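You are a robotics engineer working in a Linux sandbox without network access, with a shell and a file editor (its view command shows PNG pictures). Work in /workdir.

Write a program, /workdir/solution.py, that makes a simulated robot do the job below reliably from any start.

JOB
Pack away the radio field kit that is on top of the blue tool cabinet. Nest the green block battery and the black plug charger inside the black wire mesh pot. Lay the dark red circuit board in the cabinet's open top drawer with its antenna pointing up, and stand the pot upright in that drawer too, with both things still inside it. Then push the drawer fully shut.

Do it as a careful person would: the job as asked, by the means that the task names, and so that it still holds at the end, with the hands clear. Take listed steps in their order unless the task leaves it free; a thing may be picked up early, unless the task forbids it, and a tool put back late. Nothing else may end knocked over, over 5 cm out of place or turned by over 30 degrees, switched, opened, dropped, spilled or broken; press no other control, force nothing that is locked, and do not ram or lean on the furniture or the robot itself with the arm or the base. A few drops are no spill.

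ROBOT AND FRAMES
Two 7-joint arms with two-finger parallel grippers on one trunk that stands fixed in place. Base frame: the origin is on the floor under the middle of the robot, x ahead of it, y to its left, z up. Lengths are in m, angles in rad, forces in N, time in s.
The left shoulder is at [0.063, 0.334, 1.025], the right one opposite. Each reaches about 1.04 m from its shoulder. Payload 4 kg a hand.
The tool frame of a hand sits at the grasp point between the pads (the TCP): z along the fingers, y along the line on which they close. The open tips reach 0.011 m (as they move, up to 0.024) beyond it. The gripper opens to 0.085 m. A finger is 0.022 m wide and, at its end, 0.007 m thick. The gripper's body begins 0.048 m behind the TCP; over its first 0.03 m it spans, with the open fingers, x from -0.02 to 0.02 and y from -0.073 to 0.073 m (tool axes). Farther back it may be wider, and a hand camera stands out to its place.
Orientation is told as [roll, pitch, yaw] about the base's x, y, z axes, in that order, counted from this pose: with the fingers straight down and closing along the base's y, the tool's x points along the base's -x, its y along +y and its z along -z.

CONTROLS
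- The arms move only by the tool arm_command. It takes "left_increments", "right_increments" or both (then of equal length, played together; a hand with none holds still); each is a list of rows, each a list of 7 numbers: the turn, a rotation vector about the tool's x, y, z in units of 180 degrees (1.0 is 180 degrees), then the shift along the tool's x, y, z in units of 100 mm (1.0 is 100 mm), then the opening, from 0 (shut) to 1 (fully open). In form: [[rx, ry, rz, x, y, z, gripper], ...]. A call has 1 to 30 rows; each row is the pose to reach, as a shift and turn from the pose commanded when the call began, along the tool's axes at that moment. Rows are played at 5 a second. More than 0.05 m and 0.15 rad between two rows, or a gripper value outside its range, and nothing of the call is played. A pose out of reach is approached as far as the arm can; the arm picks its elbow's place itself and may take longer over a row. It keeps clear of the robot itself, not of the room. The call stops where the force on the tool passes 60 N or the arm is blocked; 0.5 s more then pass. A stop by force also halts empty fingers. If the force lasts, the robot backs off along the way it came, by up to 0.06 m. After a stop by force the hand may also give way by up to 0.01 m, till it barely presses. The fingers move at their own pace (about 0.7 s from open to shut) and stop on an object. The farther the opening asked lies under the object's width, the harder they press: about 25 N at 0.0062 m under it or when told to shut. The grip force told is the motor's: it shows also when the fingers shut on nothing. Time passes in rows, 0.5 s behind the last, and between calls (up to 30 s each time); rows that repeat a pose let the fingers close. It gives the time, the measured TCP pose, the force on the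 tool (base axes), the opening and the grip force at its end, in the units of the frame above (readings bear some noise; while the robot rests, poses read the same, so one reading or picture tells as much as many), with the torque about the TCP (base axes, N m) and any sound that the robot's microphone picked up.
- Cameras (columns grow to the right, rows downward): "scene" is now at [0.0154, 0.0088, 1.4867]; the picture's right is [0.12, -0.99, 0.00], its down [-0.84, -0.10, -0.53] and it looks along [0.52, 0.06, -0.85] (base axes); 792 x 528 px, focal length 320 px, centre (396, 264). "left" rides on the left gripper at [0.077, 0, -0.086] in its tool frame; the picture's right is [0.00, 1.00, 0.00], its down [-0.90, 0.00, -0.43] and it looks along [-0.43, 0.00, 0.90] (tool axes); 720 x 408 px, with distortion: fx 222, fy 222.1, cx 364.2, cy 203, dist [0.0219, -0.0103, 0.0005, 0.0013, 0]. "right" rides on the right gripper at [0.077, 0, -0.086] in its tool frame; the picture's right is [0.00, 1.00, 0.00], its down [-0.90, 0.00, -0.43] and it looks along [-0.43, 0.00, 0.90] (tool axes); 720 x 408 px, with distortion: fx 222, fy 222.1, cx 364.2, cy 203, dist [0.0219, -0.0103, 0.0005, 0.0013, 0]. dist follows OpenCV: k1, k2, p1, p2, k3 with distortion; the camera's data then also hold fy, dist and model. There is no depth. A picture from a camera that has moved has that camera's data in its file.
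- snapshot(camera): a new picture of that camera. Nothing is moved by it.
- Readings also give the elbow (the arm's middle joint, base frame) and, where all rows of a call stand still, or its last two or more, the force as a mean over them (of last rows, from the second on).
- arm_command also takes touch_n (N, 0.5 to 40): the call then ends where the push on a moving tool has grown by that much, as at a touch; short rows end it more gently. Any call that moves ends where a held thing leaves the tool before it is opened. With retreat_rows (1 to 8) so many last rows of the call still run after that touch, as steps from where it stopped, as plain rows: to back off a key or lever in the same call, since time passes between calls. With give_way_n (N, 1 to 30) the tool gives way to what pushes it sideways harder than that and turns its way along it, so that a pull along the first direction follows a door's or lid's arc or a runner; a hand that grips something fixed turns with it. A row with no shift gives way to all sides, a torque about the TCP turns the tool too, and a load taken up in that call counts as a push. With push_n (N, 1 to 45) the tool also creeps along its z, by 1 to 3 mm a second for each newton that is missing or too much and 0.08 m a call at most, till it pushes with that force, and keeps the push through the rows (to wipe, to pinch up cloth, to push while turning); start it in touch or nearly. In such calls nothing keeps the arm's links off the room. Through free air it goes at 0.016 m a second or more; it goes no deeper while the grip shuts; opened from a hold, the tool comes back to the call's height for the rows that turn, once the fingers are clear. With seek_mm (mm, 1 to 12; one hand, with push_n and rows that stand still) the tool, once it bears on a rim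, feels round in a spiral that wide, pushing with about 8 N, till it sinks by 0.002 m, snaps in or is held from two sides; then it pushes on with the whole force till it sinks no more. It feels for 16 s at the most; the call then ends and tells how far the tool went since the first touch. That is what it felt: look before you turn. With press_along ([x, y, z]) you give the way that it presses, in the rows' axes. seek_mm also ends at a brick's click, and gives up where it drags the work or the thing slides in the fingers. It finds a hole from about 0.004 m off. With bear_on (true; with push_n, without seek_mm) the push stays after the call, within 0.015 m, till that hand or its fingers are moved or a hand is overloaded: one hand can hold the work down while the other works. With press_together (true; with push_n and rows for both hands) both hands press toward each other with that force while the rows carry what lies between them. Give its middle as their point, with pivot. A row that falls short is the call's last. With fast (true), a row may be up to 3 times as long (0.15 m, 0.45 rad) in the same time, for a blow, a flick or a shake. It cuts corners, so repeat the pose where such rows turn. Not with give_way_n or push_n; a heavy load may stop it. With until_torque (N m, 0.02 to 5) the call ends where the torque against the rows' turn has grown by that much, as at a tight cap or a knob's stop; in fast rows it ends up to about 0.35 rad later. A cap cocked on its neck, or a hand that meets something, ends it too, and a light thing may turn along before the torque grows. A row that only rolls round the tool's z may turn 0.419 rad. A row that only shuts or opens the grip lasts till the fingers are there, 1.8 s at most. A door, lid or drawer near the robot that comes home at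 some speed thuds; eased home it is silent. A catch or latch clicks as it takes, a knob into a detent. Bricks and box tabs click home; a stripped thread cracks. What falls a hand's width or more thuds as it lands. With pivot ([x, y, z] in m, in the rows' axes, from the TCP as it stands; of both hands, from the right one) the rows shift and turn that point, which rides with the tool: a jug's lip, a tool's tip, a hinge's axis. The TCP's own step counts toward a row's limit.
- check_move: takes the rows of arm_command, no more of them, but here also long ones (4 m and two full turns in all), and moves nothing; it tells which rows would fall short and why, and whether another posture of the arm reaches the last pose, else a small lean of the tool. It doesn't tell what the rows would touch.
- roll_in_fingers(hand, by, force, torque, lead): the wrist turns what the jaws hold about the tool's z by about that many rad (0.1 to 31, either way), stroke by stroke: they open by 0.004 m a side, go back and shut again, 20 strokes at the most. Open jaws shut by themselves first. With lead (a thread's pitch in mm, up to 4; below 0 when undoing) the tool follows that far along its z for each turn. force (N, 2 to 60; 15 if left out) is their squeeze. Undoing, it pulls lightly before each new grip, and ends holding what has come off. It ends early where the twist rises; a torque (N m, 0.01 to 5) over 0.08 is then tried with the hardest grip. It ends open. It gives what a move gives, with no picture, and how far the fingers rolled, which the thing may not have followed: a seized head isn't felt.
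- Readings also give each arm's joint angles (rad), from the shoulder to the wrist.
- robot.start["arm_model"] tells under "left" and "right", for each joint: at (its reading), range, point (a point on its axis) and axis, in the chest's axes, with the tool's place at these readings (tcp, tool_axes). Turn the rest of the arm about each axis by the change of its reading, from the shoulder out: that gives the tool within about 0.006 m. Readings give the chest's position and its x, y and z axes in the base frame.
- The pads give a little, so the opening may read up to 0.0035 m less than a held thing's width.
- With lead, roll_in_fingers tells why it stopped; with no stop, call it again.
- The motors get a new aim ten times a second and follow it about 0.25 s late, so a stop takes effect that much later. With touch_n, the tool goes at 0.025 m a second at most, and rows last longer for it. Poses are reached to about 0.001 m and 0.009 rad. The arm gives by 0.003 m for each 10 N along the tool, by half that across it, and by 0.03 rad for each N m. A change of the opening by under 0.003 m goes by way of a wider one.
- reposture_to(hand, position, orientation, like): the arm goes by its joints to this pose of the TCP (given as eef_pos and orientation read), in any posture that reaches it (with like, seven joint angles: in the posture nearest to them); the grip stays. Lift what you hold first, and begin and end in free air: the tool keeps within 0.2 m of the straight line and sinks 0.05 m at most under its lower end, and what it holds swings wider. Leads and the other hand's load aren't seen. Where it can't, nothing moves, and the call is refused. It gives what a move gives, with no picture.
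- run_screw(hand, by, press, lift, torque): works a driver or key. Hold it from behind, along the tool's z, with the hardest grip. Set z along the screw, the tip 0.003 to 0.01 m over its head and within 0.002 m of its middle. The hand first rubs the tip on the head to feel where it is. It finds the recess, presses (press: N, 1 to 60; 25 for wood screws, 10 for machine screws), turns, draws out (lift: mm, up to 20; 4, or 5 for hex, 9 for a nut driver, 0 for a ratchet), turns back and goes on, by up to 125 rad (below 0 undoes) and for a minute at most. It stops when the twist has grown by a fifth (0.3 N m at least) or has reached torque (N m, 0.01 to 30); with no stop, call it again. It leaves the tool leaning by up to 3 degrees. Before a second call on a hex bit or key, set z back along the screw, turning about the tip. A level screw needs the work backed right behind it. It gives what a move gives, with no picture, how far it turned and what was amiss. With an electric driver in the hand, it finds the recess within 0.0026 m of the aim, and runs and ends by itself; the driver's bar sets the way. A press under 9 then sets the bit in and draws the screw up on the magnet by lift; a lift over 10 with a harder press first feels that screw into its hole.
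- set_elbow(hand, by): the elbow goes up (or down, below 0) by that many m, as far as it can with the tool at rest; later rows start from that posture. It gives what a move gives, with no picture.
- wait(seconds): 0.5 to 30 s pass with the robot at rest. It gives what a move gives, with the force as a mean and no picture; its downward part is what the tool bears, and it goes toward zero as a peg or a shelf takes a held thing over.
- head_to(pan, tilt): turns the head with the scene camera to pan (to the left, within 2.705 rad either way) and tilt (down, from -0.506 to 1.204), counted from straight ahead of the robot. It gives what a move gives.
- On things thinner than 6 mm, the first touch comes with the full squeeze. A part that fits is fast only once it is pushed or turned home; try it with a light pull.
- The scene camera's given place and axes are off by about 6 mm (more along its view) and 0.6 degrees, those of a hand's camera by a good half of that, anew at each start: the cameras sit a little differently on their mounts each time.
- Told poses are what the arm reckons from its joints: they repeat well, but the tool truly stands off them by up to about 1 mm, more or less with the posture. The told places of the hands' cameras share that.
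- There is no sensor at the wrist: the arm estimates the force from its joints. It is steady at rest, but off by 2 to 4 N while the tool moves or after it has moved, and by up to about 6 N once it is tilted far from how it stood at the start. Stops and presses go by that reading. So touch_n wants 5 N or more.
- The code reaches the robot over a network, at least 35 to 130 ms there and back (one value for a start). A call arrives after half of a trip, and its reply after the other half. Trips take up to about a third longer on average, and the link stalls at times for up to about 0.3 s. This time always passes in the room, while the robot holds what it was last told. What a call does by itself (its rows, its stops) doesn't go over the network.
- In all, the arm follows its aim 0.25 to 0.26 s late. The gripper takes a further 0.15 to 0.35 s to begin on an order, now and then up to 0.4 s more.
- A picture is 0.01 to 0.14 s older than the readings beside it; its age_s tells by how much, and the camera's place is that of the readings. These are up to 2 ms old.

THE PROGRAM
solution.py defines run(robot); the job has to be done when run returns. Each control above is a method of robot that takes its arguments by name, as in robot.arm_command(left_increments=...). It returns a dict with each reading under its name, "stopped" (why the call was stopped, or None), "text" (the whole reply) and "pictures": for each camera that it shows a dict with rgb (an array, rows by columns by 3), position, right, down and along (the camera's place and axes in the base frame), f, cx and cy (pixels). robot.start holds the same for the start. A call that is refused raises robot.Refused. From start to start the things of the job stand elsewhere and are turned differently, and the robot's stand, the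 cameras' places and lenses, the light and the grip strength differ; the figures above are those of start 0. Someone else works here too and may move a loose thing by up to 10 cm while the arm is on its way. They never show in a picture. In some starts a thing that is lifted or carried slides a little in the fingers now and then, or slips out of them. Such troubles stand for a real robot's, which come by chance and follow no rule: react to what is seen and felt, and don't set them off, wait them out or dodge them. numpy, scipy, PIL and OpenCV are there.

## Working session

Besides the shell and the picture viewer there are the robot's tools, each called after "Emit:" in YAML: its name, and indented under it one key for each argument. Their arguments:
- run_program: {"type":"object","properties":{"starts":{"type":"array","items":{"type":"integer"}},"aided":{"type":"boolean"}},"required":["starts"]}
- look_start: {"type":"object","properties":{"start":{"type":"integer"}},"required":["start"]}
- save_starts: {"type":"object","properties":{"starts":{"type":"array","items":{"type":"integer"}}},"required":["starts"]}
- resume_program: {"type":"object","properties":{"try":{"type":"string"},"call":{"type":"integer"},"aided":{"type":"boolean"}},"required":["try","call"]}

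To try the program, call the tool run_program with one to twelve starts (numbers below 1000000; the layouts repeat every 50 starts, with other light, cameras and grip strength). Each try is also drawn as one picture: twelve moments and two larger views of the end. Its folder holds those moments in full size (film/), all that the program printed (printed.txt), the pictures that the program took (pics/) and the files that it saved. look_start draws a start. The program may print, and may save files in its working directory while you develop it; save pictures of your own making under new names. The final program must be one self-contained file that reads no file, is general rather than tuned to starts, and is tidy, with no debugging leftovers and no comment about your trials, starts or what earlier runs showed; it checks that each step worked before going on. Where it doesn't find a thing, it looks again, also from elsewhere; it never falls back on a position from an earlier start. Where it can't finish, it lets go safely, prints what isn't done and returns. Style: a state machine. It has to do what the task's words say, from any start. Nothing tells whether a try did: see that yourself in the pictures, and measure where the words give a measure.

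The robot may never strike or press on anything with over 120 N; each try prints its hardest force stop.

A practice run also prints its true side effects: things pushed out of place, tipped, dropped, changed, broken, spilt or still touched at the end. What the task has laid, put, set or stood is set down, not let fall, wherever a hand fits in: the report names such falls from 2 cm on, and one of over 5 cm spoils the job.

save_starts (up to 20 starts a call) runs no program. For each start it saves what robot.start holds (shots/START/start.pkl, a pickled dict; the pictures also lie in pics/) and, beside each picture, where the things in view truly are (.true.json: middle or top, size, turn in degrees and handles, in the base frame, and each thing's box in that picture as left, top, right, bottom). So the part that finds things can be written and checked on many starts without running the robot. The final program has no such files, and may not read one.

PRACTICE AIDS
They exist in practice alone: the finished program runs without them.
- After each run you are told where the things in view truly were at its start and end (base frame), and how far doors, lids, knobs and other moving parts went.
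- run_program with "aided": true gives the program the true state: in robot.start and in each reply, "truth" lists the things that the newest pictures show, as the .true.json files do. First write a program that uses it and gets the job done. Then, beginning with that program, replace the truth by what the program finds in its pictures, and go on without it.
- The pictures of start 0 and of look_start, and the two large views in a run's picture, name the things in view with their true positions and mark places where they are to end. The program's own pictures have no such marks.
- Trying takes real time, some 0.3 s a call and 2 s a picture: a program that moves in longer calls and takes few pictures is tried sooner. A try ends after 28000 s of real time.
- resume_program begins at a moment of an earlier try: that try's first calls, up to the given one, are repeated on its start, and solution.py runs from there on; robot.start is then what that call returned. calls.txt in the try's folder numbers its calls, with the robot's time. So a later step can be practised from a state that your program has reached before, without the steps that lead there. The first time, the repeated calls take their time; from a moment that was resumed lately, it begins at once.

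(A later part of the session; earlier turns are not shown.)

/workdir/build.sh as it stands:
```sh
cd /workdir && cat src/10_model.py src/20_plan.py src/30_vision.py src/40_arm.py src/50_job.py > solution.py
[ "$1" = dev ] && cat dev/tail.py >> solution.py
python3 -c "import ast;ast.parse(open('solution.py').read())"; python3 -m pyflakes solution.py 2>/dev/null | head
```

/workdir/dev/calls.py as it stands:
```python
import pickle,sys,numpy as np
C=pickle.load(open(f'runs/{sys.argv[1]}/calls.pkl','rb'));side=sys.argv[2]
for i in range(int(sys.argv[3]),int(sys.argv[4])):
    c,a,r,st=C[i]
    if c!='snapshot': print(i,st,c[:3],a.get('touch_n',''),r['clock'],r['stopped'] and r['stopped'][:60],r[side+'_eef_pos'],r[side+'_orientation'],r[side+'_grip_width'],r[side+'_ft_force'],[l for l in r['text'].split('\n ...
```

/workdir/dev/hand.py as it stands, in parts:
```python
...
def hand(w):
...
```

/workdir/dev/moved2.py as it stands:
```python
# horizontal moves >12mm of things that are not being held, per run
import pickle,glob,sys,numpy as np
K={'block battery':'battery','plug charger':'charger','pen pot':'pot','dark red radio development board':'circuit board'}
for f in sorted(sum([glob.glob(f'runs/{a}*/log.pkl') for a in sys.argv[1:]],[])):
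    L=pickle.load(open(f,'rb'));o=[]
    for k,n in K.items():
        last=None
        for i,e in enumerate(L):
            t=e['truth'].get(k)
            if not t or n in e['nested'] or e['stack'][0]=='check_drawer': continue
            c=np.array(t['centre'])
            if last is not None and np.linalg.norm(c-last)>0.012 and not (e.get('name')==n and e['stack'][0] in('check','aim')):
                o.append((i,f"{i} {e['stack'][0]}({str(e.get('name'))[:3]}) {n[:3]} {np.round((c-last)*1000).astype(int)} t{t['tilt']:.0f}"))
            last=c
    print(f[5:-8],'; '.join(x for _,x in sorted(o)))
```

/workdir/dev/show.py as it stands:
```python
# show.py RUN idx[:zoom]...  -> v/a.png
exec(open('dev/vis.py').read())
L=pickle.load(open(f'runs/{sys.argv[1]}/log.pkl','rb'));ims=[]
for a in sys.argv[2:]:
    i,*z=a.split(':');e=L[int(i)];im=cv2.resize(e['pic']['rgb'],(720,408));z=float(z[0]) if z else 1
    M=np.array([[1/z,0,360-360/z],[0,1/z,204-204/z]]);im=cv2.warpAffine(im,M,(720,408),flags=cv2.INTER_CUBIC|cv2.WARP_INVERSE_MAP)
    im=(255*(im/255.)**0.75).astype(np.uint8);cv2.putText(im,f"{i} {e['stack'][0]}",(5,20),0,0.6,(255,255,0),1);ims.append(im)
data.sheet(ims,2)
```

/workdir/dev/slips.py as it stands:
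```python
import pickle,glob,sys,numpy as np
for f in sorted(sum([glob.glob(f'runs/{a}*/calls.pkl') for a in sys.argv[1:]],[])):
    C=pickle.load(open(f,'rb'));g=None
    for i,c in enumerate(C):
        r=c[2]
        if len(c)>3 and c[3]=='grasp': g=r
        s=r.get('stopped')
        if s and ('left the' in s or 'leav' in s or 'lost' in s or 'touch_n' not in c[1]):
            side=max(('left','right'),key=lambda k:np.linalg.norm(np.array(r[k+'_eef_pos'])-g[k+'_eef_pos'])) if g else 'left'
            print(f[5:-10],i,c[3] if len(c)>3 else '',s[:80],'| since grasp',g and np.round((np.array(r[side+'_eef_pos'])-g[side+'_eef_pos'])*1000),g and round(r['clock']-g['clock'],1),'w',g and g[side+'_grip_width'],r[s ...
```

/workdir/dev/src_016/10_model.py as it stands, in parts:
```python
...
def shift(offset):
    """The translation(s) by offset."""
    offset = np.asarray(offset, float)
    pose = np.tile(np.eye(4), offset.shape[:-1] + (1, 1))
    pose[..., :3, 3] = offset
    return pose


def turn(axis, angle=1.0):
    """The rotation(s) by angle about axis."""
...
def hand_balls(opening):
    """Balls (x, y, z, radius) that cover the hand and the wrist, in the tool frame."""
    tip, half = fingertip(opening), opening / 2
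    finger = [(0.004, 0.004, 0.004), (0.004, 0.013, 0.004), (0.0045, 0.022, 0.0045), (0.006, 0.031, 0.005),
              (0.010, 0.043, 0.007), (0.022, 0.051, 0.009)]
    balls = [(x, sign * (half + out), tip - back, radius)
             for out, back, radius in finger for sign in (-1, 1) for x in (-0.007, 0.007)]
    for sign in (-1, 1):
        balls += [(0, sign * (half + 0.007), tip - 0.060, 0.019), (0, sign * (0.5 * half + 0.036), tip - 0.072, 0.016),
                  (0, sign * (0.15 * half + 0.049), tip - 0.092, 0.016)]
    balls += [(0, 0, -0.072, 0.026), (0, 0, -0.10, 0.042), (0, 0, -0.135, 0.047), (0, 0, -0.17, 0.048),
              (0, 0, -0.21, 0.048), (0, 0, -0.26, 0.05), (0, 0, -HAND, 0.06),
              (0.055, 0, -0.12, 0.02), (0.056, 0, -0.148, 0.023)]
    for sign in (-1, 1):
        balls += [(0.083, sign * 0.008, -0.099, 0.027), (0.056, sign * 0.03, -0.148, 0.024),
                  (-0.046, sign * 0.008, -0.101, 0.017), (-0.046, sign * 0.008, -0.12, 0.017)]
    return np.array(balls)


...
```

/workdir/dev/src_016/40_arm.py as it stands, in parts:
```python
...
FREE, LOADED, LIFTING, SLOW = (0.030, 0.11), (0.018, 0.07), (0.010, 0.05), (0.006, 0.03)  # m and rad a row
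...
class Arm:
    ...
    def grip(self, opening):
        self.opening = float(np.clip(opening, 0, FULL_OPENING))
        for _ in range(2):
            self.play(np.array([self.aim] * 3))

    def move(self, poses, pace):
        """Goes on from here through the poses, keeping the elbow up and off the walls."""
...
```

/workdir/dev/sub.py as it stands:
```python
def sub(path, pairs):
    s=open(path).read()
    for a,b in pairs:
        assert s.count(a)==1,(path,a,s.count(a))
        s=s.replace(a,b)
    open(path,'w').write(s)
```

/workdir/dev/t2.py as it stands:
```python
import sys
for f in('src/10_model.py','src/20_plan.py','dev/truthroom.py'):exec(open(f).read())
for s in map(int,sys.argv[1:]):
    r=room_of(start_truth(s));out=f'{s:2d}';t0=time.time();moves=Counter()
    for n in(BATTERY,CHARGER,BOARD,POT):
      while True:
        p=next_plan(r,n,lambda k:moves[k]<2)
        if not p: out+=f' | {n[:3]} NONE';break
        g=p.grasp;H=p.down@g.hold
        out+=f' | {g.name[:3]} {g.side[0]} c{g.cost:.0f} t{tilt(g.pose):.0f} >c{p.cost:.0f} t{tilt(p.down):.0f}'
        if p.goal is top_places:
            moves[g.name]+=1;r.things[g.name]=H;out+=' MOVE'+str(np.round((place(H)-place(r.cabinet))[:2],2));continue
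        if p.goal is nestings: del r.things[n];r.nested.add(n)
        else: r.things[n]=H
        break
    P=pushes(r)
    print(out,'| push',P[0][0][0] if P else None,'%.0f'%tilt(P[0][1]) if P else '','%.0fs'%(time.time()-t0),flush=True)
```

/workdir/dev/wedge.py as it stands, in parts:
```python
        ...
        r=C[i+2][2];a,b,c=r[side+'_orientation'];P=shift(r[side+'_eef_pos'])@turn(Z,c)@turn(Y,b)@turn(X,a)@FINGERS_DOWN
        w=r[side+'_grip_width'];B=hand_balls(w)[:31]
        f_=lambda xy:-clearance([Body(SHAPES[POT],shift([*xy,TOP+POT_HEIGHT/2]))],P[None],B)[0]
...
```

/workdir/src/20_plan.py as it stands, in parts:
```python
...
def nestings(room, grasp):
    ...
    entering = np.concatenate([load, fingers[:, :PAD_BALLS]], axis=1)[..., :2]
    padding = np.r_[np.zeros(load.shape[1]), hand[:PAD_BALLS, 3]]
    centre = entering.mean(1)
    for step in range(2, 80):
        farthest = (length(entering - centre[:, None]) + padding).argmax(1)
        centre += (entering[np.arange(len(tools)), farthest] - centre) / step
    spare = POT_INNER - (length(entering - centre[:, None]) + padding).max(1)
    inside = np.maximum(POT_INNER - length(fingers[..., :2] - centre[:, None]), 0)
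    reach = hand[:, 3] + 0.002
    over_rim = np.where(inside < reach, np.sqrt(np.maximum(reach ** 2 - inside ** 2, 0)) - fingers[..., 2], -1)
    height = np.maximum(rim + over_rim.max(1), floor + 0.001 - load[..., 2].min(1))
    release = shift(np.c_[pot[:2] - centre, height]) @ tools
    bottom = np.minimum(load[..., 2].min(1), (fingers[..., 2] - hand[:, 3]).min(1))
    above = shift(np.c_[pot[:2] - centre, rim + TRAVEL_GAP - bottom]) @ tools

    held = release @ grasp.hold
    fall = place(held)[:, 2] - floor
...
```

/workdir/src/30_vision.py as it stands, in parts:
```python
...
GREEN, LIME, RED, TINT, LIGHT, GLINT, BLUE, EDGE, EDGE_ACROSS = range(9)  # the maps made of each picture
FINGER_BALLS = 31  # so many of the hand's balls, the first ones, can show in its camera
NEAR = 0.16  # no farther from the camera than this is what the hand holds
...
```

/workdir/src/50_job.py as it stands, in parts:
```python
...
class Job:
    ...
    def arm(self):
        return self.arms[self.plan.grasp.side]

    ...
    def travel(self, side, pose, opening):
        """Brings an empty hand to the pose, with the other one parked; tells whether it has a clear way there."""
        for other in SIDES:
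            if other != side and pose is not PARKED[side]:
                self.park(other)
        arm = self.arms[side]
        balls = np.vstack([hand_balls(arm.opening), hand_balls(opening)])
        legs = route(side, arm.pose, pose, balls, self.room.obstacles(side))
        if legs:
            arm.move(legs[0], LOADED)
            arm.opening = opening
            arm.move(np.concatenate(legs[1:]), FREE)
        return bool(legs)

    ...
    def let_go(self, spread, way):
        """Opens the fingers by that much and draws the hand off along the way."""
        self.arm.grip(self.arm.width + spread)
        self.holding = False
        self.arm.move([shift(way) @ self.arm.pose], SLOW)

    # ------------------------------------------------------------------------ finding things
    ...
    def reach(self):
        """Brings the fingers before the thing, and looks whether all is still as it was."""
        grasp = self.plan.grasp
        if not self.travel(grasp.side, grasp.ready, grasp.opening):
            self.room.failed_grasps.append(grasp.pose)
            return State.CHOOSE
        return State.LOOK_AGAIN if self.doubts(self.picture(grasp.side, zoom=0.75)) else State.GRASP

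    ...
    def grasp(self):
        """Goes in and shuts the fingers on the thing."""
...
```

```bash
cd /workdir && python3 - <<'EOF'
import sys; sys.path.insert(0,'dev')
from sub import sub
sub('src/10_model.py',[("""              (0.010, 0.043, 0.007), (0.022, 0.051, 0.009)]""","""              (0.008, 0.037, 0.006), (0.010, 0.043, 0.007), (0.022, 0.051, 0.009)]""")])
sub('src/30_vision.py',[("FINGER_BALLS = 31 ","FINGER_BALLS = 35 ")])
sub('src/20_plan.py',[("reach = hand[:, 3] + 0.002","reach = hand[:, 3] + 0.003")])
sub('src/50_job.py',[("""        self.arm.grip(self.arm.width + spread)
        self.holding = False
        self.arm.move([shift(way) @ self.arm.pose], SLOW)
""","""        arm = self.arm
        arm.grip(arm.width + spread)
        self.holding = False
        if arm.width < arm.opening - 0.0005:  # the fingers' backs bear on something, and might take it along
            arm.grip(arm.opening - 0.003)
        arm.move([shift(way) @ arm.pose], SLOW)
""")])
EOF
sed -i 's/hand_balls(w)\[:31\]/hand_balls(w)[:35]/' dev/wedge.py; python3 dev/wedge.py; grep -n "pot" runs/017_start1004/trace.txt | tail -32; python3 dev/tr.py 017_start1004 c;python3 dev/tr.py 017_start1004 p
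```

```text
0.8 73 blocked -0.3 after 0.0 depth 13.3 tilt about y -19 x 22
0.9 75 blocked 0.2 after 0.9 depth 25.6 tilt about y -11 x 9
0.9 1001 blocked 0.4 after 1.0 depth 29.0 tilt about y 6 x 8
1.0 1002 blocked -0.3 after 0.0 depth 34.3 tilt about y 5 x 0
1.0 1008 blocked 1.6 after 0.0 depth 35.7 tilt about y 0 x 0
1.1 1014 blocked 0.5 after 0.2 depth 35.5 tilt about y 0 x -0
1.1 1003 blocked -0.7 after 0.0 depth 5.7 tilt about y 38 x -21
1.2 109 blocked 0.3 after 0.3 depth 21.9 tilt about y -15 x 12
1.2 322 blocked -0.2 after 0.0 depth 12.6 tilt about y -20 x 21
1.4 1004 blocked 0.7 after 0.5 depth 24.3 tilt about y 30 x -1
1.4 567 blocked 1.1 after 1.0 depth 27.5 tilt about y 25 x 2
1.5 1005 blocked 0.8 after 0.4 depth 30.6 tilt about y 20 x -0
1.6 1013 blocked -0.1 after 0.0 depth 31.5 tilt about y 15 x 1
1.7 1006 blocked 0.1 after 0.0 depth 32.6 tilt about y 9 x -2
1.8 136 blocked 0.7 after 0.9 depth 28.4 tilt about y 20 x -2
1.9 162 blocked 0.2 after 0.0 depth 30.1 tilt about y 15 x 2
2.0 1010 blocked 0.8 after 0.8 depth 23.9 tilt about y 25 x 4
2.0 28 blocked 0.2 after 0.0 depth 30.3 tilt about y 15 x 2
2.2 1011 blocked 0.2 after 0.0 depth 32.7 tilt about y -3 x 4
2.2 530 blocked 0.9 after 0.8 depth 29.2 tilt about y 14 x -4
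2.3 1007 blocked 0.9 after 0.7 depth 30.5 tilt about y 15 x 1
2.6 50 blocked 1.2 after 0.7 depth 32.0 tilt about y -4 x 3
57:fit 17 pot 0.75 b2.5
58:reach calls 101-104 t220 cpu0 pot right drawer_places c1>1 w0.0275
59:grasp calls 104-106 t226 cpu0 pot right drawer_places c1>1 w0.0275
60:recover calls 106-106 t226 cpu0 pot right drawer_places c1>1 w0.0275
61:survey calls 106-130 t258 cpu2 pot right drawer_places c1>1 w0.0851
63:locate 23 pot n6 s0.33 e0.7
66:take_stock calls 130-130 t258 cpu8 pot right drawer_places c1>1 w0.0851
67:choose calls 130-130 t258 cpu2 pot right drawer_places c1>1 w0.0851
68:locate 24 pot n1 s0.27 e2.3
69:fit 24 pot 0.73 b3.0
70:inspect calls 130-136 t278 cpu1 pot right drawer_places c1>1 w0.0851
71:fit 25 pot 0.77 b2.5
72:reach calls 136-140 t283 cpu0 pot right drawer_places c1>1 w0.0285
73:grasp calls 140-142 t289 cpu0 pot right drawer_places c1>1 w0.0285
74:recover calls 142-142 t289 cpu0 pot right drawer_places c1>1 w0.0285
75:survey calls 142-168 t325 cpu3 pot right drawer_places c1>1 w0.0851
77:locate 31 pot n6 s0.33 e0.7
80:take_stock calls 168-168 t325 cpu11 pot right drawer_places c1>1 w0.0851
81:choose calls 168-168 t325 cpu2 pot right drawer_places c1>1 w0.0851
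82:locate 32 pot n1 s0.28 e1.0
83:fit 32 pot 0.74 b3.0
84:inspect calls 168-174 t348 cpu2 pot right drawer_places c1>1 w0.0851
85:fit 33 pot 0.78 b2.6
86:reach calls 174-177 t352 cpu0 pot right drawer_places c1>1 w0.0280
87:grasp calls 177-180 t358 cpu0 pot right drawer_places c1>1 w0.0067
88:carry calls 180-182 t362 cpu0 pot right drawer_places c1>1 w0.0067
89:set_down calls 182-187 t372 cpu0 pot right drawer_places c1>1 w0.0173
90:locate 34 pot n1 s0.23 e1.2
91:check calls 187-190 t377 cpu1 pot right drawer_places c1>1 w0.0851
92:choose calls 190-190 t377 cpu0 pot right drawer_places c1>1 w0.0851
93:push calls 190-201 t407 cpu1 pot right drawer_places c1>1 w0.0851
95:check_drawer calls 201-211 t428 cpu1 pot right drawer_places c1>1 w0.0851
0 begin ([0.74, 0.196, 0.862], -137.0, 0)
11 aim ([0.784, -0.062, 1.01], -32.0, 67)
12 check ([0.757, -0.059, 0.901], -158.0, 100)
18 survey ([0.756, -0.059, 0.901], -158.0, 101)
26 survey ([0.756, -0.058, 0.901], -159.0, 100)
34 check ([0.621, 0.017, 0.756], -132.0, 108)
35 check_drawer ([0.827, 0.017, 0.755], -135.0, 111)
0 begin ([0.77, -0.06, 0.899], -90.0, 0)
8 check ([0.775, -0.056, 0.899], -89.0, 0)
12 check ([0.774, -0.055, 0.899], -89.0, 0)
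34 check ([0.636, 0.028, 0.755], -61.0, 0)
35 check_drawer ([0.842, 0.028, 0.755], -61.0, 0)
```

```bash
cd /workdir && python3 dev/calls.py 017_start1004 right 103 106; python3 dev/calls.py 017_start1004 right 139 142;python3 dev/calls.py 017_start1004 right 176 187; python3 dev/show.py 017_start1004 16:2.5 17:1.5 33:1.5 34:2.5
```

```text
104 grasp arm 7.0 223.9 stopped in row 11 (right hand): the force on the tool change [0.7388, -0.0436, 0.9581] [0.011, 0.401, -1.918] 0.0275 [-2.2, 0.6, 2.3] []
105 grasp arm  226.2 None [0.7296, -0.065, 1.0034] [0.002, 0.398, -1.921] 0.0275 [-0.6, -0.2, 0.3] []
140 grasp arm 7.0 286.8 stopped in row 11 (right hand): the force on the tool change [0.7361, -0.0433, 0.9581] [-0.012, -0.397, 1.222] 0.0288 [-2.6, 1.4, 2.9] []
141 grasp arm  289.4 None [0.7277, -0.0648, 1.003] [0.002, -0.393, 1.221] 0.0285 [-1.4, -0.7, 1.3] []
177 grasp arm 7.0 354.8 None [0.7526, -0.0865, 0.9483] [0.0, 0.396, 2.616] 0.028 [-1.4, -1.1, 0.9] []
178 grasp arm  356.5 None [0.7524, -0.0861, 0.9496] [0.004, 0.396, 2.616] 0.0067 [-0.1, -2.0, 2.6] []
179 grasp arm  357.7 None [0.7524, -0.0862, 0.9496] [0.004, 0.396, 2.616] 0.0067 [-0.3, -2.3, 2.4] []
180 carry arm  359.2 None [0.7522, -0.0871, 0.9872] [0.0, 0.389, 2.616] 0.0067 [-0.5, 0.6, -1.3] []
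181 carry arm  361.8 None [0.6307, -0.008, 0.9836] [0.003, 0.398, -3.135] 0.0067 [-3.0, 0.7, -4.4] []
182 set_down arm  364.1 None [0.6313, -0.007, 0.8391] [-0.003, 0.396, -3.14] 0.0067 [-0.1, -0.1, -1.3] []
183 set_down arm 7.0 366.7 stopped in row 9 (right hand): the force on the tool changed [0.633, -0.0074, 0.8058] [0.0, 0.393, 3.136] 0.0067 [-0.9, -0.7, -1.3] []
184 set_down arm  368.2 None [0.6322, -0.0078, 0.8058] [0.0, 0.387, 3.136] 0.0173 [-0.3, -1.5, -0.2] []
185 set_down arm  369.4 None [0.6323, -0.0078, 0.8059] [0.0, 0.387, 3.136] 0.0173 [-0.3, -2.0, -0.1] []
186 set_down arm  372.1 None [0.632, -0.0078, 0.8661] [0.0, 0.387, 3.136] 0.0173 [0.1, 0.2, 0.4] []
```

View /workdir/v/a.png

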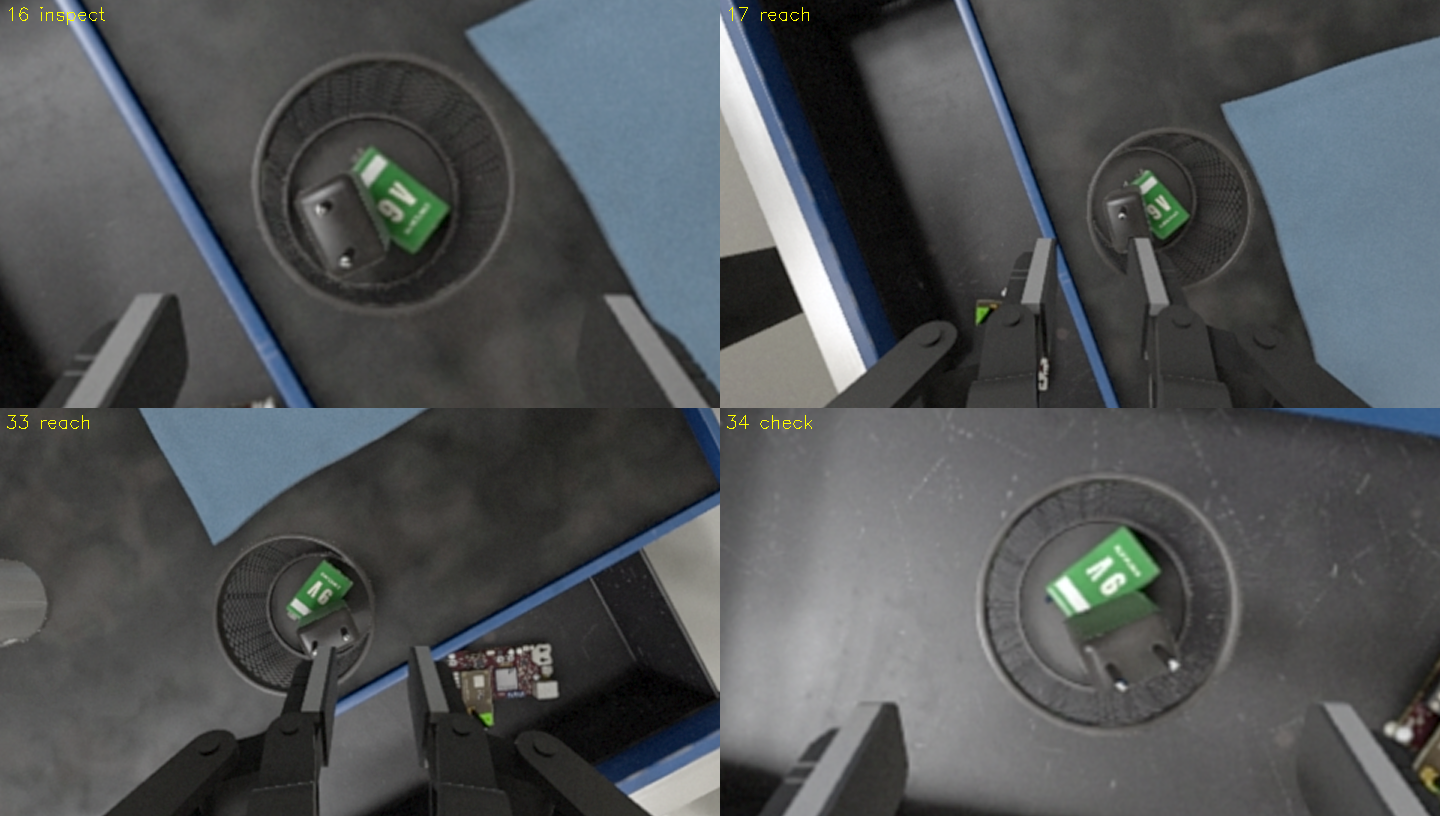

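```bash
cd /workdir && python3 - <<'EOF'
import sys; sys.path.insert(0,'dev')
from sub import sub
sub('src/50_job.py',[("""        self.room.failed_grasps.append(grasp.pose)
        arm.move([grasp.ready], SLOW)""","""        self.room.failed_grasps += [grasp.pose, grasp.pose @ turn(Z, np.pi)]
        arm.move([grasp.ready], SLOW)""")])
EOF
sh build.sh dev; (python3 dev/t2.py $(seq 0 19) > /tmp/t2a.txt 2>&1 & OMP_NUM_THREADS=1 python3 dev/t2.py $(seq 20 39) > /tmp/t2b.txt 2>&1; wait); grep -c . /tmp/t2a.txt /tmp/t2b.txt; grep -h "NONE\|None\|Error" /tmp/t2a.txt /tmp/t2b.txt | cut -c1-250; grep -c MOVE /tmp/t2?.txt
```

```text
/tmp/t2a.txt:20
/tmp/t2b.txt:20
/tmp/t2a.txt:5
/tmp/t2b.txt:6
```

Emit:
run_program:
  starts: [1008,1015,1016,1018,1019,1020,1021,1024,1026,1027,1029,1031]
  aided: true

```text
start 1008: the program ran to its end; ended at 296 s after 135 calls; force stops 0; side effects: none; picture: runs/018_start1008/film.png
truly, at the start (base frame, m): block battery middle [0.831, 0.011, 0.874], turned 23.0 degrees; pen pot middle [0.648, -0.072, 0.899], turned 5.0 degrees; plug charger middle [0.659, 0.254, 0.862], turned 171.0 degrees; dark red radio development board middle [0.678, -0.276, 0.858], turned 66.0 degrees; top tool cabinet drawer inside top [0.616, -0.04, 0.706], turned -90.0 degrees; top tool cabinet drawer middle [0.519, -0.04, 0.741], slid to 0.2 (shut 0.0, open 0.375); stub antenna middle [0.73, -0.258, 0.896], turned 66.0 degrees; radio module middle [0.717, -0.266, 0.867], turned 66.0 degrees; TARE key middle [0.561, 0.397, 0.822], slid to -0.0 (shut 0.0, open 0.002); empty beaker middle [0.8, 0.16, 0.897], turned -90.0 degrees
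truly, at the end (base frame, m): block battery middle [0.754, 0.001, 0.719], turned -159.0 degrees; pen pot middle [0.739, -0.002, 0.755], turned 20.0 degrees; plug charger middle [0.736, -0.004, 0.739], turned 21.0 degrees; dark red radio development board middle [0.706, -0.213, 0.714], turned 5.0 degrees; top tool cabinet drawer middle [0.719, -0.04, 0.741], slid to 0.0 (shut 0.0, open 0.375); TARE key middle [0.561, 0.397, 0.822], slid to -0.0 (shut 0.0, open 0.002)
truly, parts that move: top tool cabinet drawer slides from 0 (shut) to 375 (open) mm: 200 at the start, -0 to 200 on the way, 0 at the end; TARE key slides from 0 (shut) to 2 (open) mm: -0 at the start, -0 to -0 on the way, -0 at the end; hot plate switch turns from -12 (shut) to 12 (open) degrees: -12 at the start, -12 to -12 on the way, -12 at the end; hot plate heat knob turns from -120 (shut) to 120 (open) degrees: -0 at the start, -0 to -0 on the way, -0 at the end; hot plate cooling rotor turns from 0 (shut) to 360 (open) degrees: 0 at the start, 0 to 0 on the way, 0 at the end
The battery is in the pot.
The charger is in the pot.
The circuit board is in the drawer.
The pot is in the drawer.
The drawer is shut, and the job is done.
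steps 37 pics 20 ['drawer -0.0009999999999999922']

start 1015: the program ran to its end; ended at 275 s after 128 calls; force stops 0; side effects: none; picture: runs/018_start1015/film.png
truly, at the start (base frame, m): block battery middle [0.671, 0.184, 0.874], turned -166.0 degrees; pen pot middle [0.593, -0.013, 0.899], turned 79.0 degrees; plug charger middle [0.674, 0.038, 0.862], turned -94.0 degrees; dark red radio development board middle [0.61, -0.338, 0.858], turned 35.0 degrees; top tool cabinet drawer inside top [0.566, -0.09, 0.706], turned -90.0 degrees; top tool cabinet drawer middle [0.469, -0.09, 0.741], slid to 0.2 (shut 0.0, open 0.375); stub antenna middle [0.664, -0.349, 0.896], turned 35.0 degrees; purple pasted board middle [0.565, 0.54, 0.801], turned -78.0 degrees; TARE key middle [0.511, 0.347, 0.822], slid to -0.0 (shut 0.0, open 0.002); radio module middle [0.649, -0.349, 0.867], turned 35.0 degrees; parts scale middle [0.565, 0.385, 0.811], turned -90.0 degrees; solder reel middle [0.645, 0.555, 0.813], turned -70.0 degrees
truly, at the end (base frame, m): top tool cabinet drawer middle [0.669, -0.09, 0.741], slid to -0.0 (shut 0.0, open 0.375); TARE key middle [0.511, 0.347, 0.822], slid to -0.0 (shut 0.0, open 0.002); parts scale middle [0.565, 0.385, 0.811], turned -90.0 degrees; purple pasted board middle [0.565, 0.54, 0.801], turned -78.0 degrees
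truly, parts that move: top tool cabinet drawer slides from 0 (shut) to 375 (open) mm: 200 at the start, -0 to 200 on the way, -0 at the end; TARE key slides from 0 (shut) to 2 (open) mm: -0 at the start, -0 to -0 on the way, -0 at the end; hot plate switch turns from -12 (shut) to 12 (open) degrees: -12 at the start, -12 to -12 on the way, -12 at the end; hot plate heat knob turns from -120 (shut) to 120 (open) degrees: -0 at the start, -0 to -0 on the way, -0 at the end; hot plate cooling rotor turns from 0 (shut) to 360 (open) degrees: 0 at the start, 0 to 0 on the way, 0 at the end
The battery is in the pot.
The charger is in the pot.
The circuit board is in the drawer.
The pot is in the drawer.
The drawer is shut, and the job is done.
steps 37 pics 20 ['drawer -0.0009999999999999922']

start 1016: the program ran to its end; ended at 288 s after 131 calls; force stops 0; side effects: none; picture: runs/018_start1016/film.png
truly, at the start (base frame, m): block battery middle [0.589, 0.115, 0.874], turned 110.0 degrees; pen pot middle [0.608, 0.007, 0.899], turned 105.0 degrees; plug charger middle [0.718, 0.064, 0.862], turned -98.0 degrees; dark red radio development board middle [0.623, -0.175, 0.858], turned 50.0 degrees; top tool cabinet drawer inside top [0.566, -0.04, 0.706], turned -90.0 degrees; top tool cabinet drawer middle [0.469, -0.04, 0.741], slid to 0.2 (shut 0.0, open 0.375); stub antenna middle [0.677, -0.172, 0.896], turned 50.0 degrees; radio module middle [0.663, -0.176, 0.867], turned 50.0 degrees
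truly, at the end (base frame, m): top tool cabinet drawer middle [0.669, -0.04, 0.741], slid to -0.0 (shut 0.0, open 0.375); TARE key middle [0.511, 0.397, 0.822], slid to -0.0 (shut 0.0, open 0.002); parts scale middle [0.565, 0.435, 0.811], turned -90.0 degrees
truly, parts that move: top tool cabinet drawer slides from 0 (shut) to 375 (open) mm: 200 at the start, -0 to 200 on the way, -0 at the end; TARE key slides from 0 (shut) to 2 (open) mm: -0 at the start, -0 to -0 on the way, -0 at the end; hot plate switch turns from -12 (shut) to 12 (open) degrees: -12 at the start, -12 to -12 on the way, -12 at the end; hot plate heat knob turns from -120 (shut) to 120 (open) degrees: -0 at the start, -0 to -0 on the way, -0 at the end
   locate 5 battery n1 s0.25 e4.1
   locate 8 pot n1 s0.21 e4.7
The battery is in the pot.
The charger is in the pot.
The circuit board is in the drawer.
   locate 16 pot n1 s0.23 e4.2
   locate 18 pot n1 s0.23 e4.3
The pot is in the drawer.
The drawer is shut, and the job is done.
steps 37 pics 20 ['drawer 0.0005000000000000091']

start 1018: the program ran to its end; ended at 564 s after 282 calls; force stops 0; side effects: none; picture: runs/018_start1018/film.png
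truly, at the start (base frame, m): block battery middle [0.947, 0.149, 0.874], turned -177.0 degrees; pen pot middle [0.723, 0.109, 0.899], turned 84.0 degrees; plug charger middle [0.75, -0.003, 0.862], turned -102.0 degrees; dark red radio development board middle [0.736, -0.23, 0.858], turned 162.0 degrees; top tool cabinet drawer inside top [0.666, 0.01, 0.706], turned -90.0 degrees; top tool cabinet drawer middle [0.569, 0.01, 0.741], slid to 0.2 (shut 0.0, open 0.375); TARE key middle [0.611, 0.447, 0.822], slid to -0.0 (shut 0.0, open 0.002)
truly, at the end (base frame, m): top tool cabinet drawer middle [0.769, 0.01, 0.741], slid to -0.0 (shut 0.0, open 0.375); TARE key middle [0.611, 0.447, 0.822], slid to -0.0 (shut 0.0, open 0.002)
truly, parts that move: top tool cabinet drawer slides from 0 (shut) to 375 (open) mm: 200 at the start, -0 to 200 on the way, -0 at the end; TARE key slides from 0 (shut) to 2 (open) mm: -0 at the start, -0 to -0 on the way, -0 at the end; hot plate switch turns from -12 (shut) to 12 (open) degrees: -12 at the start, -12 to -12 on the way, -12 at the end; hot plate heat knob turns from -120 (shut) to 120 (open) degrees: -0 at the start, -0 to -0 on the way, -0 at the end; hot plate cooling rotor turns from 0 (shut) to 360 (open) degrees: 0 at the start, 0 to 0 on the way, 0 at the end; BTN0 button slides from 0 (shut) to 1 (open) mm: -0 at the start, -0 to -0 on the way, -0 at the end; BTN1 button slides from 0 (shut) to 1 (open) mm: -0 at the start, -0 to -0 on the way, -0 at the end; power source slide switch slides from 0 (shut) to 3 (open) mm: 0 at the start, 0 to 0 on the way, 0 at the end
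The battery is on a handier spot.
  STOP 57 stopped in row 1 (left hand): the held thing left the tool; the commanded pose is now the 
CARRY: the left arm did not get through: stopped in row 1 (left hand): the held thing left the tool; the commanded pose is now the measured one
The battery is in the pot.
  STOP 127 stopped in row 12 (right hand): the held thing left the tool; the commanded pose is now th
CARRY: the right arm did not get through: stopped in row 12 (right hand): the held thing left the tool; the commanded pose is now the measured one
The charger is in the pot.
The circuit board is in the drawer.
GRASP: the fingers did not get the pot
The pot is in the drawer.
The drawer is shut, and the job is done.
steps 67 pics 47 ['drawer -0.0004999999999999918']

start 1019: the program ran to its end; ended at 290 s after 135 calls; force stops 0; side effects: none; picture: runs/018_start1019/film.png
truly, at the start (base frame, m): block battery middle [0.75, 0.25, 0.874], turned 73.0 degrees; pen pot middle [0.717, 0.044, 0.899], turned 124.0 degrees; plug charger middle [0.697, 0.255, 0.862], turned -83.0 degrees; dark red radio development board middle [0.733, -0.268, 0.858], turned 91.0 degrees; top tool cabinet drawer inside top [0.666, 0.01, 0.706], turned -90.0 degrees; top tool cabinet drawer middle [0.569, 0.01, 0.741], slid to 0.2 (shut 0.0, open 0.375)
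truly, at the end (base frame, m): block battery middle [0.774, 0.076, 0.724], turned -24.0 degrees; pen pot middle [0.789, 0.077, 0.755], turned 125.0 degrees; plug charger middle [0.799, 0.08, 0.741], turned 152.0 degrees; dark red radio development board middle [0.758, -0.131, 0.714], turned 152.0 degrees; top tool cabinet drawer middle [0.769, 0.01, 0.741], slid to -0.0 (shut 0.0, open 0.375); TARE key middle [0.611, 0.447, 0.822], slid to -0.0 (shut 0.0, open 0.002)
truly, parts that move: top tool cabinet drawer slides from 0 (shut) to 375 (open) mm: 200 at the start, -0 to 200 on the way, -0 at the end; TARE key slides from 0 (shut) to 2 (open) mm: -0 at the start, -0 to -0 on the way, -0 at the end; hot plate switch turns from -12 (shut) to 12 (open) degrees: -12 at the start, -12 to -12 on the way, -12 at the end; hot plate heat knob turns from -120 (shut) to 120 (open) degrees: -0 at the start, -0 to -0 on the way, -0 at the end; hot plate cooling rotor turns from 0 (shut) to 360 (open) degrees: 0 at the start, 0 to 0 on the way, 0 at the end; second tool cabinet drawer slides from 0 (shut) to 375 (open) mm: 0 at the start, 0 to 0 on the way, 0 at the end
The battery is in the pot.
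The charger is in the pot.
The circuit board is in the drawer.
The pot is in the drawer.
The drawer is shut, and the job is done.
steps 37 pics 20 ['drawer -0.0009999999999999922']

start 1020: the program ran to its end; ended at 295 s after 134 calls; force stops 0; side effects: none; picture: runs/018_start1020/film.png
truly, at the start (base frame, m): block battery middle [0.64, 0.062, 0.874], turned -14.0 degrees; pen pot middle [0.622, -0.094, 0.899], turned 47.0 degrees; plug charger middle [0.595, 0.122, 0.862], turned -153.0 degrees; dark red radio development board middle [0.631, -0.2, 0.858], turned -90.0 degrees; top tool cabinet drawer inside top [0.566, -0.04, 0.706], turned -90.0 degrees; top tool cabinet drawer middle [0.469, -0.04, 0.741], slid to 0.2 (shut 0.0, open 0.375); stub antenna middle [0.591, -0.238, 0.896], turned -90.0 degrees; radio module middle [0.599, -0.225, 0.867], turned -90.0 degrees; TARE key middle [0.511, 0.397, 0.822], slid to -0.0 (shut 0.0, open 0.002); purple pasted board middle [0.565, 0.59, 0.801], turned -78.0 degrees; parts scale middle [0.565, 0.435, 0.811], turned -90.0 degrees
truly, at the end (base frame, m): top tool cabinet drawer middle [0.669, -0.04, 0.741], slid to -0.0 (shut 0.0, open 0.375); TARE key middle [0.511, 0.397, 0.822], slid to -0.0 (shut 0.0, open 0.002); parts scale middle [0.565, 0.435, 0.811], turned -90.0 degrees
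truly, parts that move: top tool cabinet drawer slides from 0 (shut) to 375 (open) mm: 200 at the start, -0 to 200 on the way, -0 at the end; TARE key slides from 0 (shut) to 2 (open) mm: -0 at the start, -0 to -0 on the way, -0 at the end; hot plate switch turns from -12 (shut) to 12 (open) degrees: -12 at the start, -12 to -12 on the way, -12 at the end; hot plate heat knob turns from -120 (shut) to 120 (open) degrees: -0 at the start, -0 to -0 on the way, -0 at the end
The battery is in the pot.
The charger is in the pot.
The circuit board is in the drawer.
The pot is in the drawer.
The drawer is shut, and the job is done.
steps 37 pics 20 ['drawer -0.0009999999999999922']

start 1021: the program ran to its end; ended at 374 s after 183 calls; force stops 0; side effects: none; picture: runs/018_start1021/film.png
truly, at the start (base frame, m): block battery middle [0.592, -0.184, 0.874], turned -13.0 degrees; pen pot middle [0.75, -0.001, 0.899], turned -4.0 degrees; plug charger middle [0.603, 0.165, 0.862], turned 75.0 degrees; dark red radio development board middle [0.634, -0.354, 0.859], turned 167.0 degrees; top tool cabinet drawer inside top [0.566, -0.09, 0.706], turned -90.0 degrees; top tool cabinet drawer middle [0.469, -0.09, 0.741], slid to 0.2 (shut 0.0, open 0.375); stub antenna middle [0.606, -0.306, 0.896], turned 167.0 degrees; TARE key middle [0.511, 0.347, 0.822], slid to -0.0 (shut 0.0, open 0.002)
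truly, at the end (base frame, m): top tool cabinet drawer middle [0.669, -0.09, 0.741], slid to -0.0 (shut 0.0, open 0.375); TARE key middle [0.511, 0.347, 0.822], slid to -0.0 (shut 0.0, open 0.002); parts scale middle [0.565, 0.385, 0.811], turned -90.0 degrees; purple pasted board middle [0.565, 0.54, 0.801], turned -78.0 degrees
truly, parts that move: top tool cabinet drawer slides from 0 (shut) to 375 (open) mm: 200 at the start, -0 to 200 on the way, -0 at the end; TARE key slides from 0 (shut) to 2 (open) mm: -0 at the start, -0 to -0 on the way, -0 at the end; hot plate switch turns from -12 (shut) to 12 (open) degrees: -12 at the start, -12 to -12 on the way, -12 at the end; hot plate heat knob turns from -120 (shut) to 120 (open) degrees: -0 at the start, -0 to -0 on the way, -0 at the end; hot plate cooling rotor turns from 0 (shut) to 360 (open) degrees: 0 at the start, 0 to 0 on the way, 0 at the end
   locate 4 circuit board n4 s0.06 e1.3
   fit 5 circuit board 0.26 b3.9
   locate 7 battery n1 s0.31 e4.0
   locate 10 pot n1 s0.23 e4.6
The battery is in the pot.
The charger is in the pot.
  STOP 95 stopped in row 4 (right hand): the held thing left the tool; the commanded pose is now the
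CARRY: the right arm did not get through: stopped in row 4 (right hand): the held thing left the tool; the commanded pose is now the measured one
   locate 22 circuit board n6 s0.10 e1.0
The circuit board is in the drawer.
   locate 28 pot n1 s0.23 e4.6
The pot is in the drawer.
The drawer is shut, and the job is done.
steps 48 pics 30 ['drawer -0.0014999999999999927']

start 1024: the program ran to its end; ended at 278 s after 134 calls; force stops 0; side effects: none; picture: runs/018_start1024/film.png
truly, at the start (base frame, m): block battery middle [0.809, 0.202, 0.874], turned -17.0 degrees; pen pot middle [0.702, 0.118, 0.899], turned 140.0 degrees; plug charger middle [0.752, 0.011, 0.862], turned 47.0 degrees; dark red radio development board middle [0.735, -0.275, 0.858], turned 175.0 degrees; top tool cabinet drawer inside top [0.666, -0.09, 0.706], turned -90.0 degrees; top tool cabinet drawer middle [0.569, -0.09, 0.741], slid to 0.2 (shut 0.0, open 0.375); stub antenna middle [0.701, -0.232, 0.896], turned 175.0 degrees; TARE key middle [0.611, 0.347, 0.822], slid to -0.0 (shut 0.0, open 0.002); radio module middle [0.712, -0.242, 0.867], turned 175.0 degrees
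truly, at the end (base frame, m): block battery middle [0.789, 0.124, 0.724], turned 124.0 degrees; pen pot middle [0.79, 0.118, 0.755], turned 138.0 degrees; plug charger middle [0.79, 0.113, 0.749], turned -162.0 degrees; dark red radio development board middle [0.758, -0.264, 0.714], turned 174.0 degrees; top tool cabinet drawer middle [0.769, -0.09, 0.741], slid to -0.0 (shut 0.0, open 0.375); TARE key middle [0.611, 0.347, 0.822], slid to -0.0 (shut 0.0, open 0.002)
truly, parts that move: top tool cabinet drawer slides from 0 (shut) to 375 (open) mm: 200 at the start, -0 to 200 on the way, -0 at the end; TARE key slides from 0 (shut) to 2 (open) mm: -0 at the start, -0 to -0 on the way, -0 at the end; hot plate switch turns from -12 (shut) to 12 (open) degrees: -12 at the start, -12 to -12 on the way, -12 at the end; hot plate heat knob turns from -120 (shut) to 120 (open) degrees: -0 at the start, -0 to -0 on the way, -0 at the end; hot plate cooling rotor turns from 0 (shut) to 360 (open) degrees: 0 at the start, 0 to 0 on the way, 0 at the end; development board RESET button slides from 0 (shut) to 1 (open) mm: -0 at the start, -0 to -0 on the way, -0 at the end
The battery is in the pot.
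The charger is in the pot.
The circuit board is in the drawer.
The pot is in the drawer.
The drawer is shut, and the job is done.
steps 37 pics 20 ['drawer -0.0004999999999999918']

start 1026: the program ran to its end; ended at 288 s after 133 calls; force stops 0; side effects: none; picture: runs/018_start1026/film.png
truly, at the start (base frame, m): block battery middle [0.681, -0.108, 0.874], turned -66.0 degrees; pen pot middle [0.758, -0.115, 0.899], turned -87.0 degrees; plug charger middle [0.854, 0.025, 0.862], turned 29.0 degrees; dark red radio development board middle [0.689, -0.329, 0.858], turned -2.0 degrees; top tool cabinet drawer inside top [0.666, -0.09, 0.706], turned -90.0 degrees; top tool cabinet drawer middle [0.569, -0.09, 0.741], slid to 0.2 (shut 0.0, open 0.375)
truly, at the end (base frame, m): block battery middle [0.792, -0.072, 0.724], turned -149.0 degrees; pen pot middle [0.792, -0.089, 0.755], turned -76.0 degrees; plug charger middle [0.794, -0.102, 0.732], turned -146.0 degrees; dark red radio development board middle [0.757, -0.298, 0.714], turned 43.0 degrees; top tool cabinet drawer middle [0.769, -0.09, 0.741], slid to -0.0 (shut 0.0, open 0.375); TARE key middle [0.611, 0.347, 0.822], slid to -0.0 (shut 0.0, open 0.002)
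truly, parts that move: top tool cabinet drawer slides from 0 (shut) to 375 (open) mm: 200 at the start, -0 to 200 on the way, -0 at the end; TARE key slides from 0 (shut) to 2 (open) mm: -0 at the start, -0 to -0 on the way, -0 at the end; hot plate switch turns from -12 (shut) to 12 (open) degrees: -12 at the start, -12 to -12 on the way, -12 at the end; hot plate heat knob turns from -120 (shut) to 120 (open) degrees: -0 at the start, -0 to -0 on the way, -0 at the end; second tool cabinet drawer slides from 0 (shut) to 375 (open) mm: 0 at the start, 0 to 0 on the way, 0 at the end
The battery is in the pot.
The charger is in the pot.
The circuit board is in the drawer.
The pot is in the drawer.
The drawer is shut, and the job is done.
steps 37 pics 20 ['drawer -0.0004999999999999918']

start 1027: the program ran to its end; ended at 313 s after 146 calls; force stops 0; side effects: none; picture: runs/018_start1027/film.png
truly, at the start (base frame, m): block battery middle [0.792, 0.1, 0.874], turned -20.0 degrees; pen pot middle [0.743, -0.053, 0.899], turned 26.0 degrees; plug charger middle [0.752, 0.18, 0.862], turned 70.0 degrees; dark red radio development board middle [0.762, -0.188, 0.859], turned 43.0 degrees; top tool cabinet drawer inside top [0.716, -0.04, 0.706], turned -90.0 degrees; top tool cabinet drawer middle [0.619, -0.04, 0.741], slid to 0.2 (shut 0.0, open 0.375)
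truly, at the end (base frame, m): block battery middle [0.841, 0.023, 0.719], turned -126.0 degrees; pen pot middle [0.845, 0.03, 0.755], turned 36.0 degrees; plug charger middle [0.846, 0.032, 0.741], turned -171.0 degrees; dark red radio development board middle [0.823, -0.18, 0.714], turned 149.0 degrees; top tool cabinet drawer middle [0.819, -0.04, 0.741], slid to -0.0 (shut 0.0, open 0.375)
truly, parts that move: top tool cabinet drawer slides from 0 (shut) to 375 (open) mm: 200 at the start, -0 to 200 on the way, -0 at the end; TARE key slides from 0 (shut) to 2 (open) mm: -0 at the start, -0 to -0 on the way, -0 at the end; hot plate switch turns from -12 (shut) to 12 (open) degrees: -12 at the start, -12 to -12 on the way, -12 at the end; hot plate heat knob turns from -120 (shut) to 120 (open) degrees: -0 at the start, -0 to -0 on the way, -0 at the end
   fit 5 pot 0.17 b0.3
The pot has been moved.
The battery is in the pot.
   locate 11 charger n1 s0.29 e4.3
The charger is in the pot.
The circuit board is in the drawer.
The pot is in the drawer.
The drawer is shut, and the job is done.
steps 40 pics 22 ['drawer 0.0005000000000000091']

start 1029: the program ran to its end; ended at 434 s after 205 calls; force stops 0; side effects: none; picture: runs/018_start1029/film.png
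truly, at the start (base frame, m): block battery middle [0.794, 0.199, 0.874], turned 3.0 degrees; pen pot middle [0.839, 0.014, 0.899], turned 46.0 degrees; plug charger middle [0.871, 0.145, 0.862], turned -61.0 degrees; dark red radio development board middle [0.811, -0.215, 0.858], turned 165.0 degrees; top tool cabinet drawer inside top [0.766, 0.01, 0.706], turned -90.0 degrees; top tool cabinet drawer middle [0.669, 0.01, 0.741], slid to 0.2 (shut 0.0, open 0.375)
truly, at the end (base frame, m): top tool cabinet drawer middle [0.869, 0.01, 0.741], slid to -0.0 (shut 0.0, open 0.375)
truly, parts that move: top tool cabinet drawer slides from 0 (shut) to 375 (open) mm: 200 at the start, -0 to 200 on the way, -0 at the end; TARE key slides from 0 (shut) to 2 (open) mm: -0 at the start, -0 to -0 on the way, -0 at the end; hot plate switch turns from -12 (shut) to 12 (open) degrees: -12 at the start, -12 to -12 on the way, -12 at the end; hot plate heat knob turns from -120 (shut) to 120 (open) degrees: -0 at the start, -0 to -0 on the way, -0 at the end; second tool cabinet drawer slides from 0 (shut) to 375 (open) mm: 0 at the start, 0 to 0 on the way, 0 at the end
  STOP 31 stopped in row 8 (left hand): the held thing left the tool; the commanded pose is now the 
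CARRY: the left arm did not get through: stopped in row 8 (left hand): the held thing left the tool; the commanded pose is now the measured one
   fit 14 charger -0.07 b2.2
The battery is in the pot.
   fit 21 charger 0.29 b1.0
The charger is in the pot.
The circuit board is in the drawer.
The pot is in the drawer.
The drawer is shut, and the job is done.
steps 53 pics 34 ['drawer 8.673617379884035e-18']

start 1031: the program ran to its end; ended at 746 s after 405 calls; force stops 0; side effects: none; picture: runs/018_start1031/film.png
truly, at the start (base frame, m): block battery middle [0.769, 0.067, 0.874], turned 99.0 degrees; pen pot middle [0.743, -0.049, 0.899], turned 32.0 degrees; plug charger middle [0.849, 0.136, 0.862], turned -1.0 degrees; dark red radio development board middle [0.726, -0.227, 0.858], turned 6.0 degrees; top tool cabinet drawer inside top [0.666, 0.01, 0.706], turned -90.0 degrees; top tool cabinet drawer middle [0.569, 0.01, 0.741], slid to 0.2 (shut 0.0, open 0.375)
truly, at the end (base frame, m): block battery middle [0.739, -0.037, 0.863], turned -82.0 degrees; pen pot middle [0.745, -0.048, 0.899], turned 31.0 degrees; plug charger middle [0.869, 0.147, 0.862], turned -8.0 degrees; dark red radio development board middle [0.726, -0.227, 0.858], turned 6.0 degrees; top tool cabinet drawer inside top [0.666, 0.01, 0.706], turned -90.0 degrees; top tool cabinet drawer middle [0.569, 0.01, 0.741], slid to 0.2 (shut 0.0, open 0.375); TARE key middle [0.611, 0.447, 0.822], slid to -0.0 (shut 0.0, open 0.002)
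truly, parts that move: top tool cabinet drawer slides from 0 (shut) to 375 (open) mm: 200 at the start, 200 to 200 on the way, 200 at the end; TARE key slides from 0 (shut) to 2 (open) mm: -0 at the start, -0 to -0 on the way, -0 at the end; hot plate switch turns from -12 (shut) to 12 (open) degrees: -12 at the start, -12 to -12 on the way, -12 at the end; hot plate heat knob turns from -120 (shut) to 120 (open) degrees: -0 at the start, -0 to -0 on the way, -0 at the end
  STOP 34 stopped in row 9 (left hand): the held thing left the tool; the commanded pose is now the 
CARRY: the left arm did not get through: stopped in row 9 (left hand): the held thing left the tool; the commanded pose is now the measured one
   locate 12 battery n6 s0.27 e6.2
The battery is in the pot.
CHOOSE: the charger cannot be reached
CHOOSE: the charger cannot be reached
CHOOSE: the charger cannot be reached
CHOOSE: the charger cannot be reached
CHOOSE: the charger cannot be reached
CHOOSE: the charger cannot be reached
CHOOSE: the charger cannot be reached
CHOOSE: the charger cannot be reached
CHOOSE: the charger cannot be reached
CHOOSE: the charger cannot be reached
CHOOSE: the charger cannot be reached
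CHOOSE: the charger cannot be reached
Not done: the charger is not in the pot; the circuit board is not in the drawer; the pot is not in the drawer; the drawer is not shut.
steps 66 pics 83 ['drawer 0.20000000000000018']
```

```bash
cd /workdir && python3 dev/moved2.py 017 018; python3 dev/slips.py 017 018 | cut -c1-22,100-; python3 dev/show.py 018_start1031 20:1.5 21:1.5 && cp v/a.png v/b.png && python3 dev/show.py 018_start1021 5:1.2 6:2 && python3 -c "
import cv2,numpy as np
cv2.imwrite('v/a.png',np.vstack([cv2.imread('v/b.png'),cv2.imread('v/a.png')]))"
```

```text
017_start1001 11 survey(bat) bat [-13  12 -12] t90
017_start1002 11 survey(cha) cha [  29 -162    0] t0
017_start1003 
017_start1004 
017_start1005 
017_start1006 
017_start1007 
017_start1008 12 check(cha) pot [  2 -19  76] t25; 13 check(cha) pot [-333 -226  139] t0; 14 check(cha) pot [322 228 -19] t26; 15 survey(cha) pot [-156  -86  -30] t25; 16 survey(cha) pot [126 -10  -2] t22; 17 survey(cha) pot [125  23   3] t25; 18 survey(cha) pot [-417 -156   46] t1; 21 survey(cha) pot [197  79 -45] t24; 22 survey(cha) pot [124  -9  -3] t22; 23 survey(cha) pot [129  19   2] t24; 24 survey(cha) pot [-450  -89   47] t1; 27 survey(cha) pot [220 149 -48] t24; 28 survey(cha) pot [120 -13  -3] t25; 29 survey(cha) pot [131  24   3] t23; 30 survey(cha) pot [-471 -160   48] t2; 33 survey(cha) pot [136 107 -50] t28; 34 survey(cha) pot [159  -2   2] t23; 35 survey(cha) pot [113  17   1] t24; 36 survey(cha) pot [-409 -121   46] t2; 39 survey(cha) pot [228  96 -47] t24; 40 survey(cha) pot [121 -10  -3] t24; 41 survey(cha) pot [133  20   3] t24; 42 survey(cha) pot [-483 -107   46] t2; 45 survey(cha) pot [187 156 -48] t23; 46 survey(cha) pot [123 -12  -2] t23; 47 survey(cha) pot [128  24   2] t23; 48 survey(cha) pot [-437 -168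   47] t2; 49 survey(cha) pot [   23  -155 -1060] t0
017_start1010 
017_start1011 10 reach(cha) cha [ 11 -56   0] t0
017_start1013 
017_start1014 
018_start1008 
018_start1015 
018_start1016 
018_start1018 10 survey(bat) bat [146  19 -15] t90; 22 survey(cha) cha [ 96 -26   5] t0
018_start1019 
018_start1020 
018_start1021 
018_start1024 
018_start1026 
018_start1027 5 inspect(bat) pot [ 22 -30   0] t0
018_start1029 7 survey(bat) bat [ 11 -34   0] t0
018_start1031 7 survey(bat) bat [ 41  66 -15] t90; 7 survey(bat) cha [20 11  0] t0
017_start1001 57 nest se  | since grasp [   4. -168.  130.] 7.3 w 0.0264 0.0
017_start1002 67 carryse i | since grasp [  -3. -224.  150.] 7.9 w 0.036 0.0
018_start1018 56 carryse i | since grasp [  1.   1. 120.] 3.9 w 0.0175 0.0
018_start1018 126 carr pose | since grasp [-14.  14. 132.] 6.6 w 0.0361 0.0
018_start1021 94 carryose  | since grasp [-25.  18.  49.] 3.0 w 0.0605 0.0
018_start1029 30 carryse i | since grasp [ 26. -98. 121.] 5.2 w 0.0177 0.0
018_start1031 33 carryse i | since grasp [ -18. -100.  143.] 5.3 w 0.0175 0.0
```

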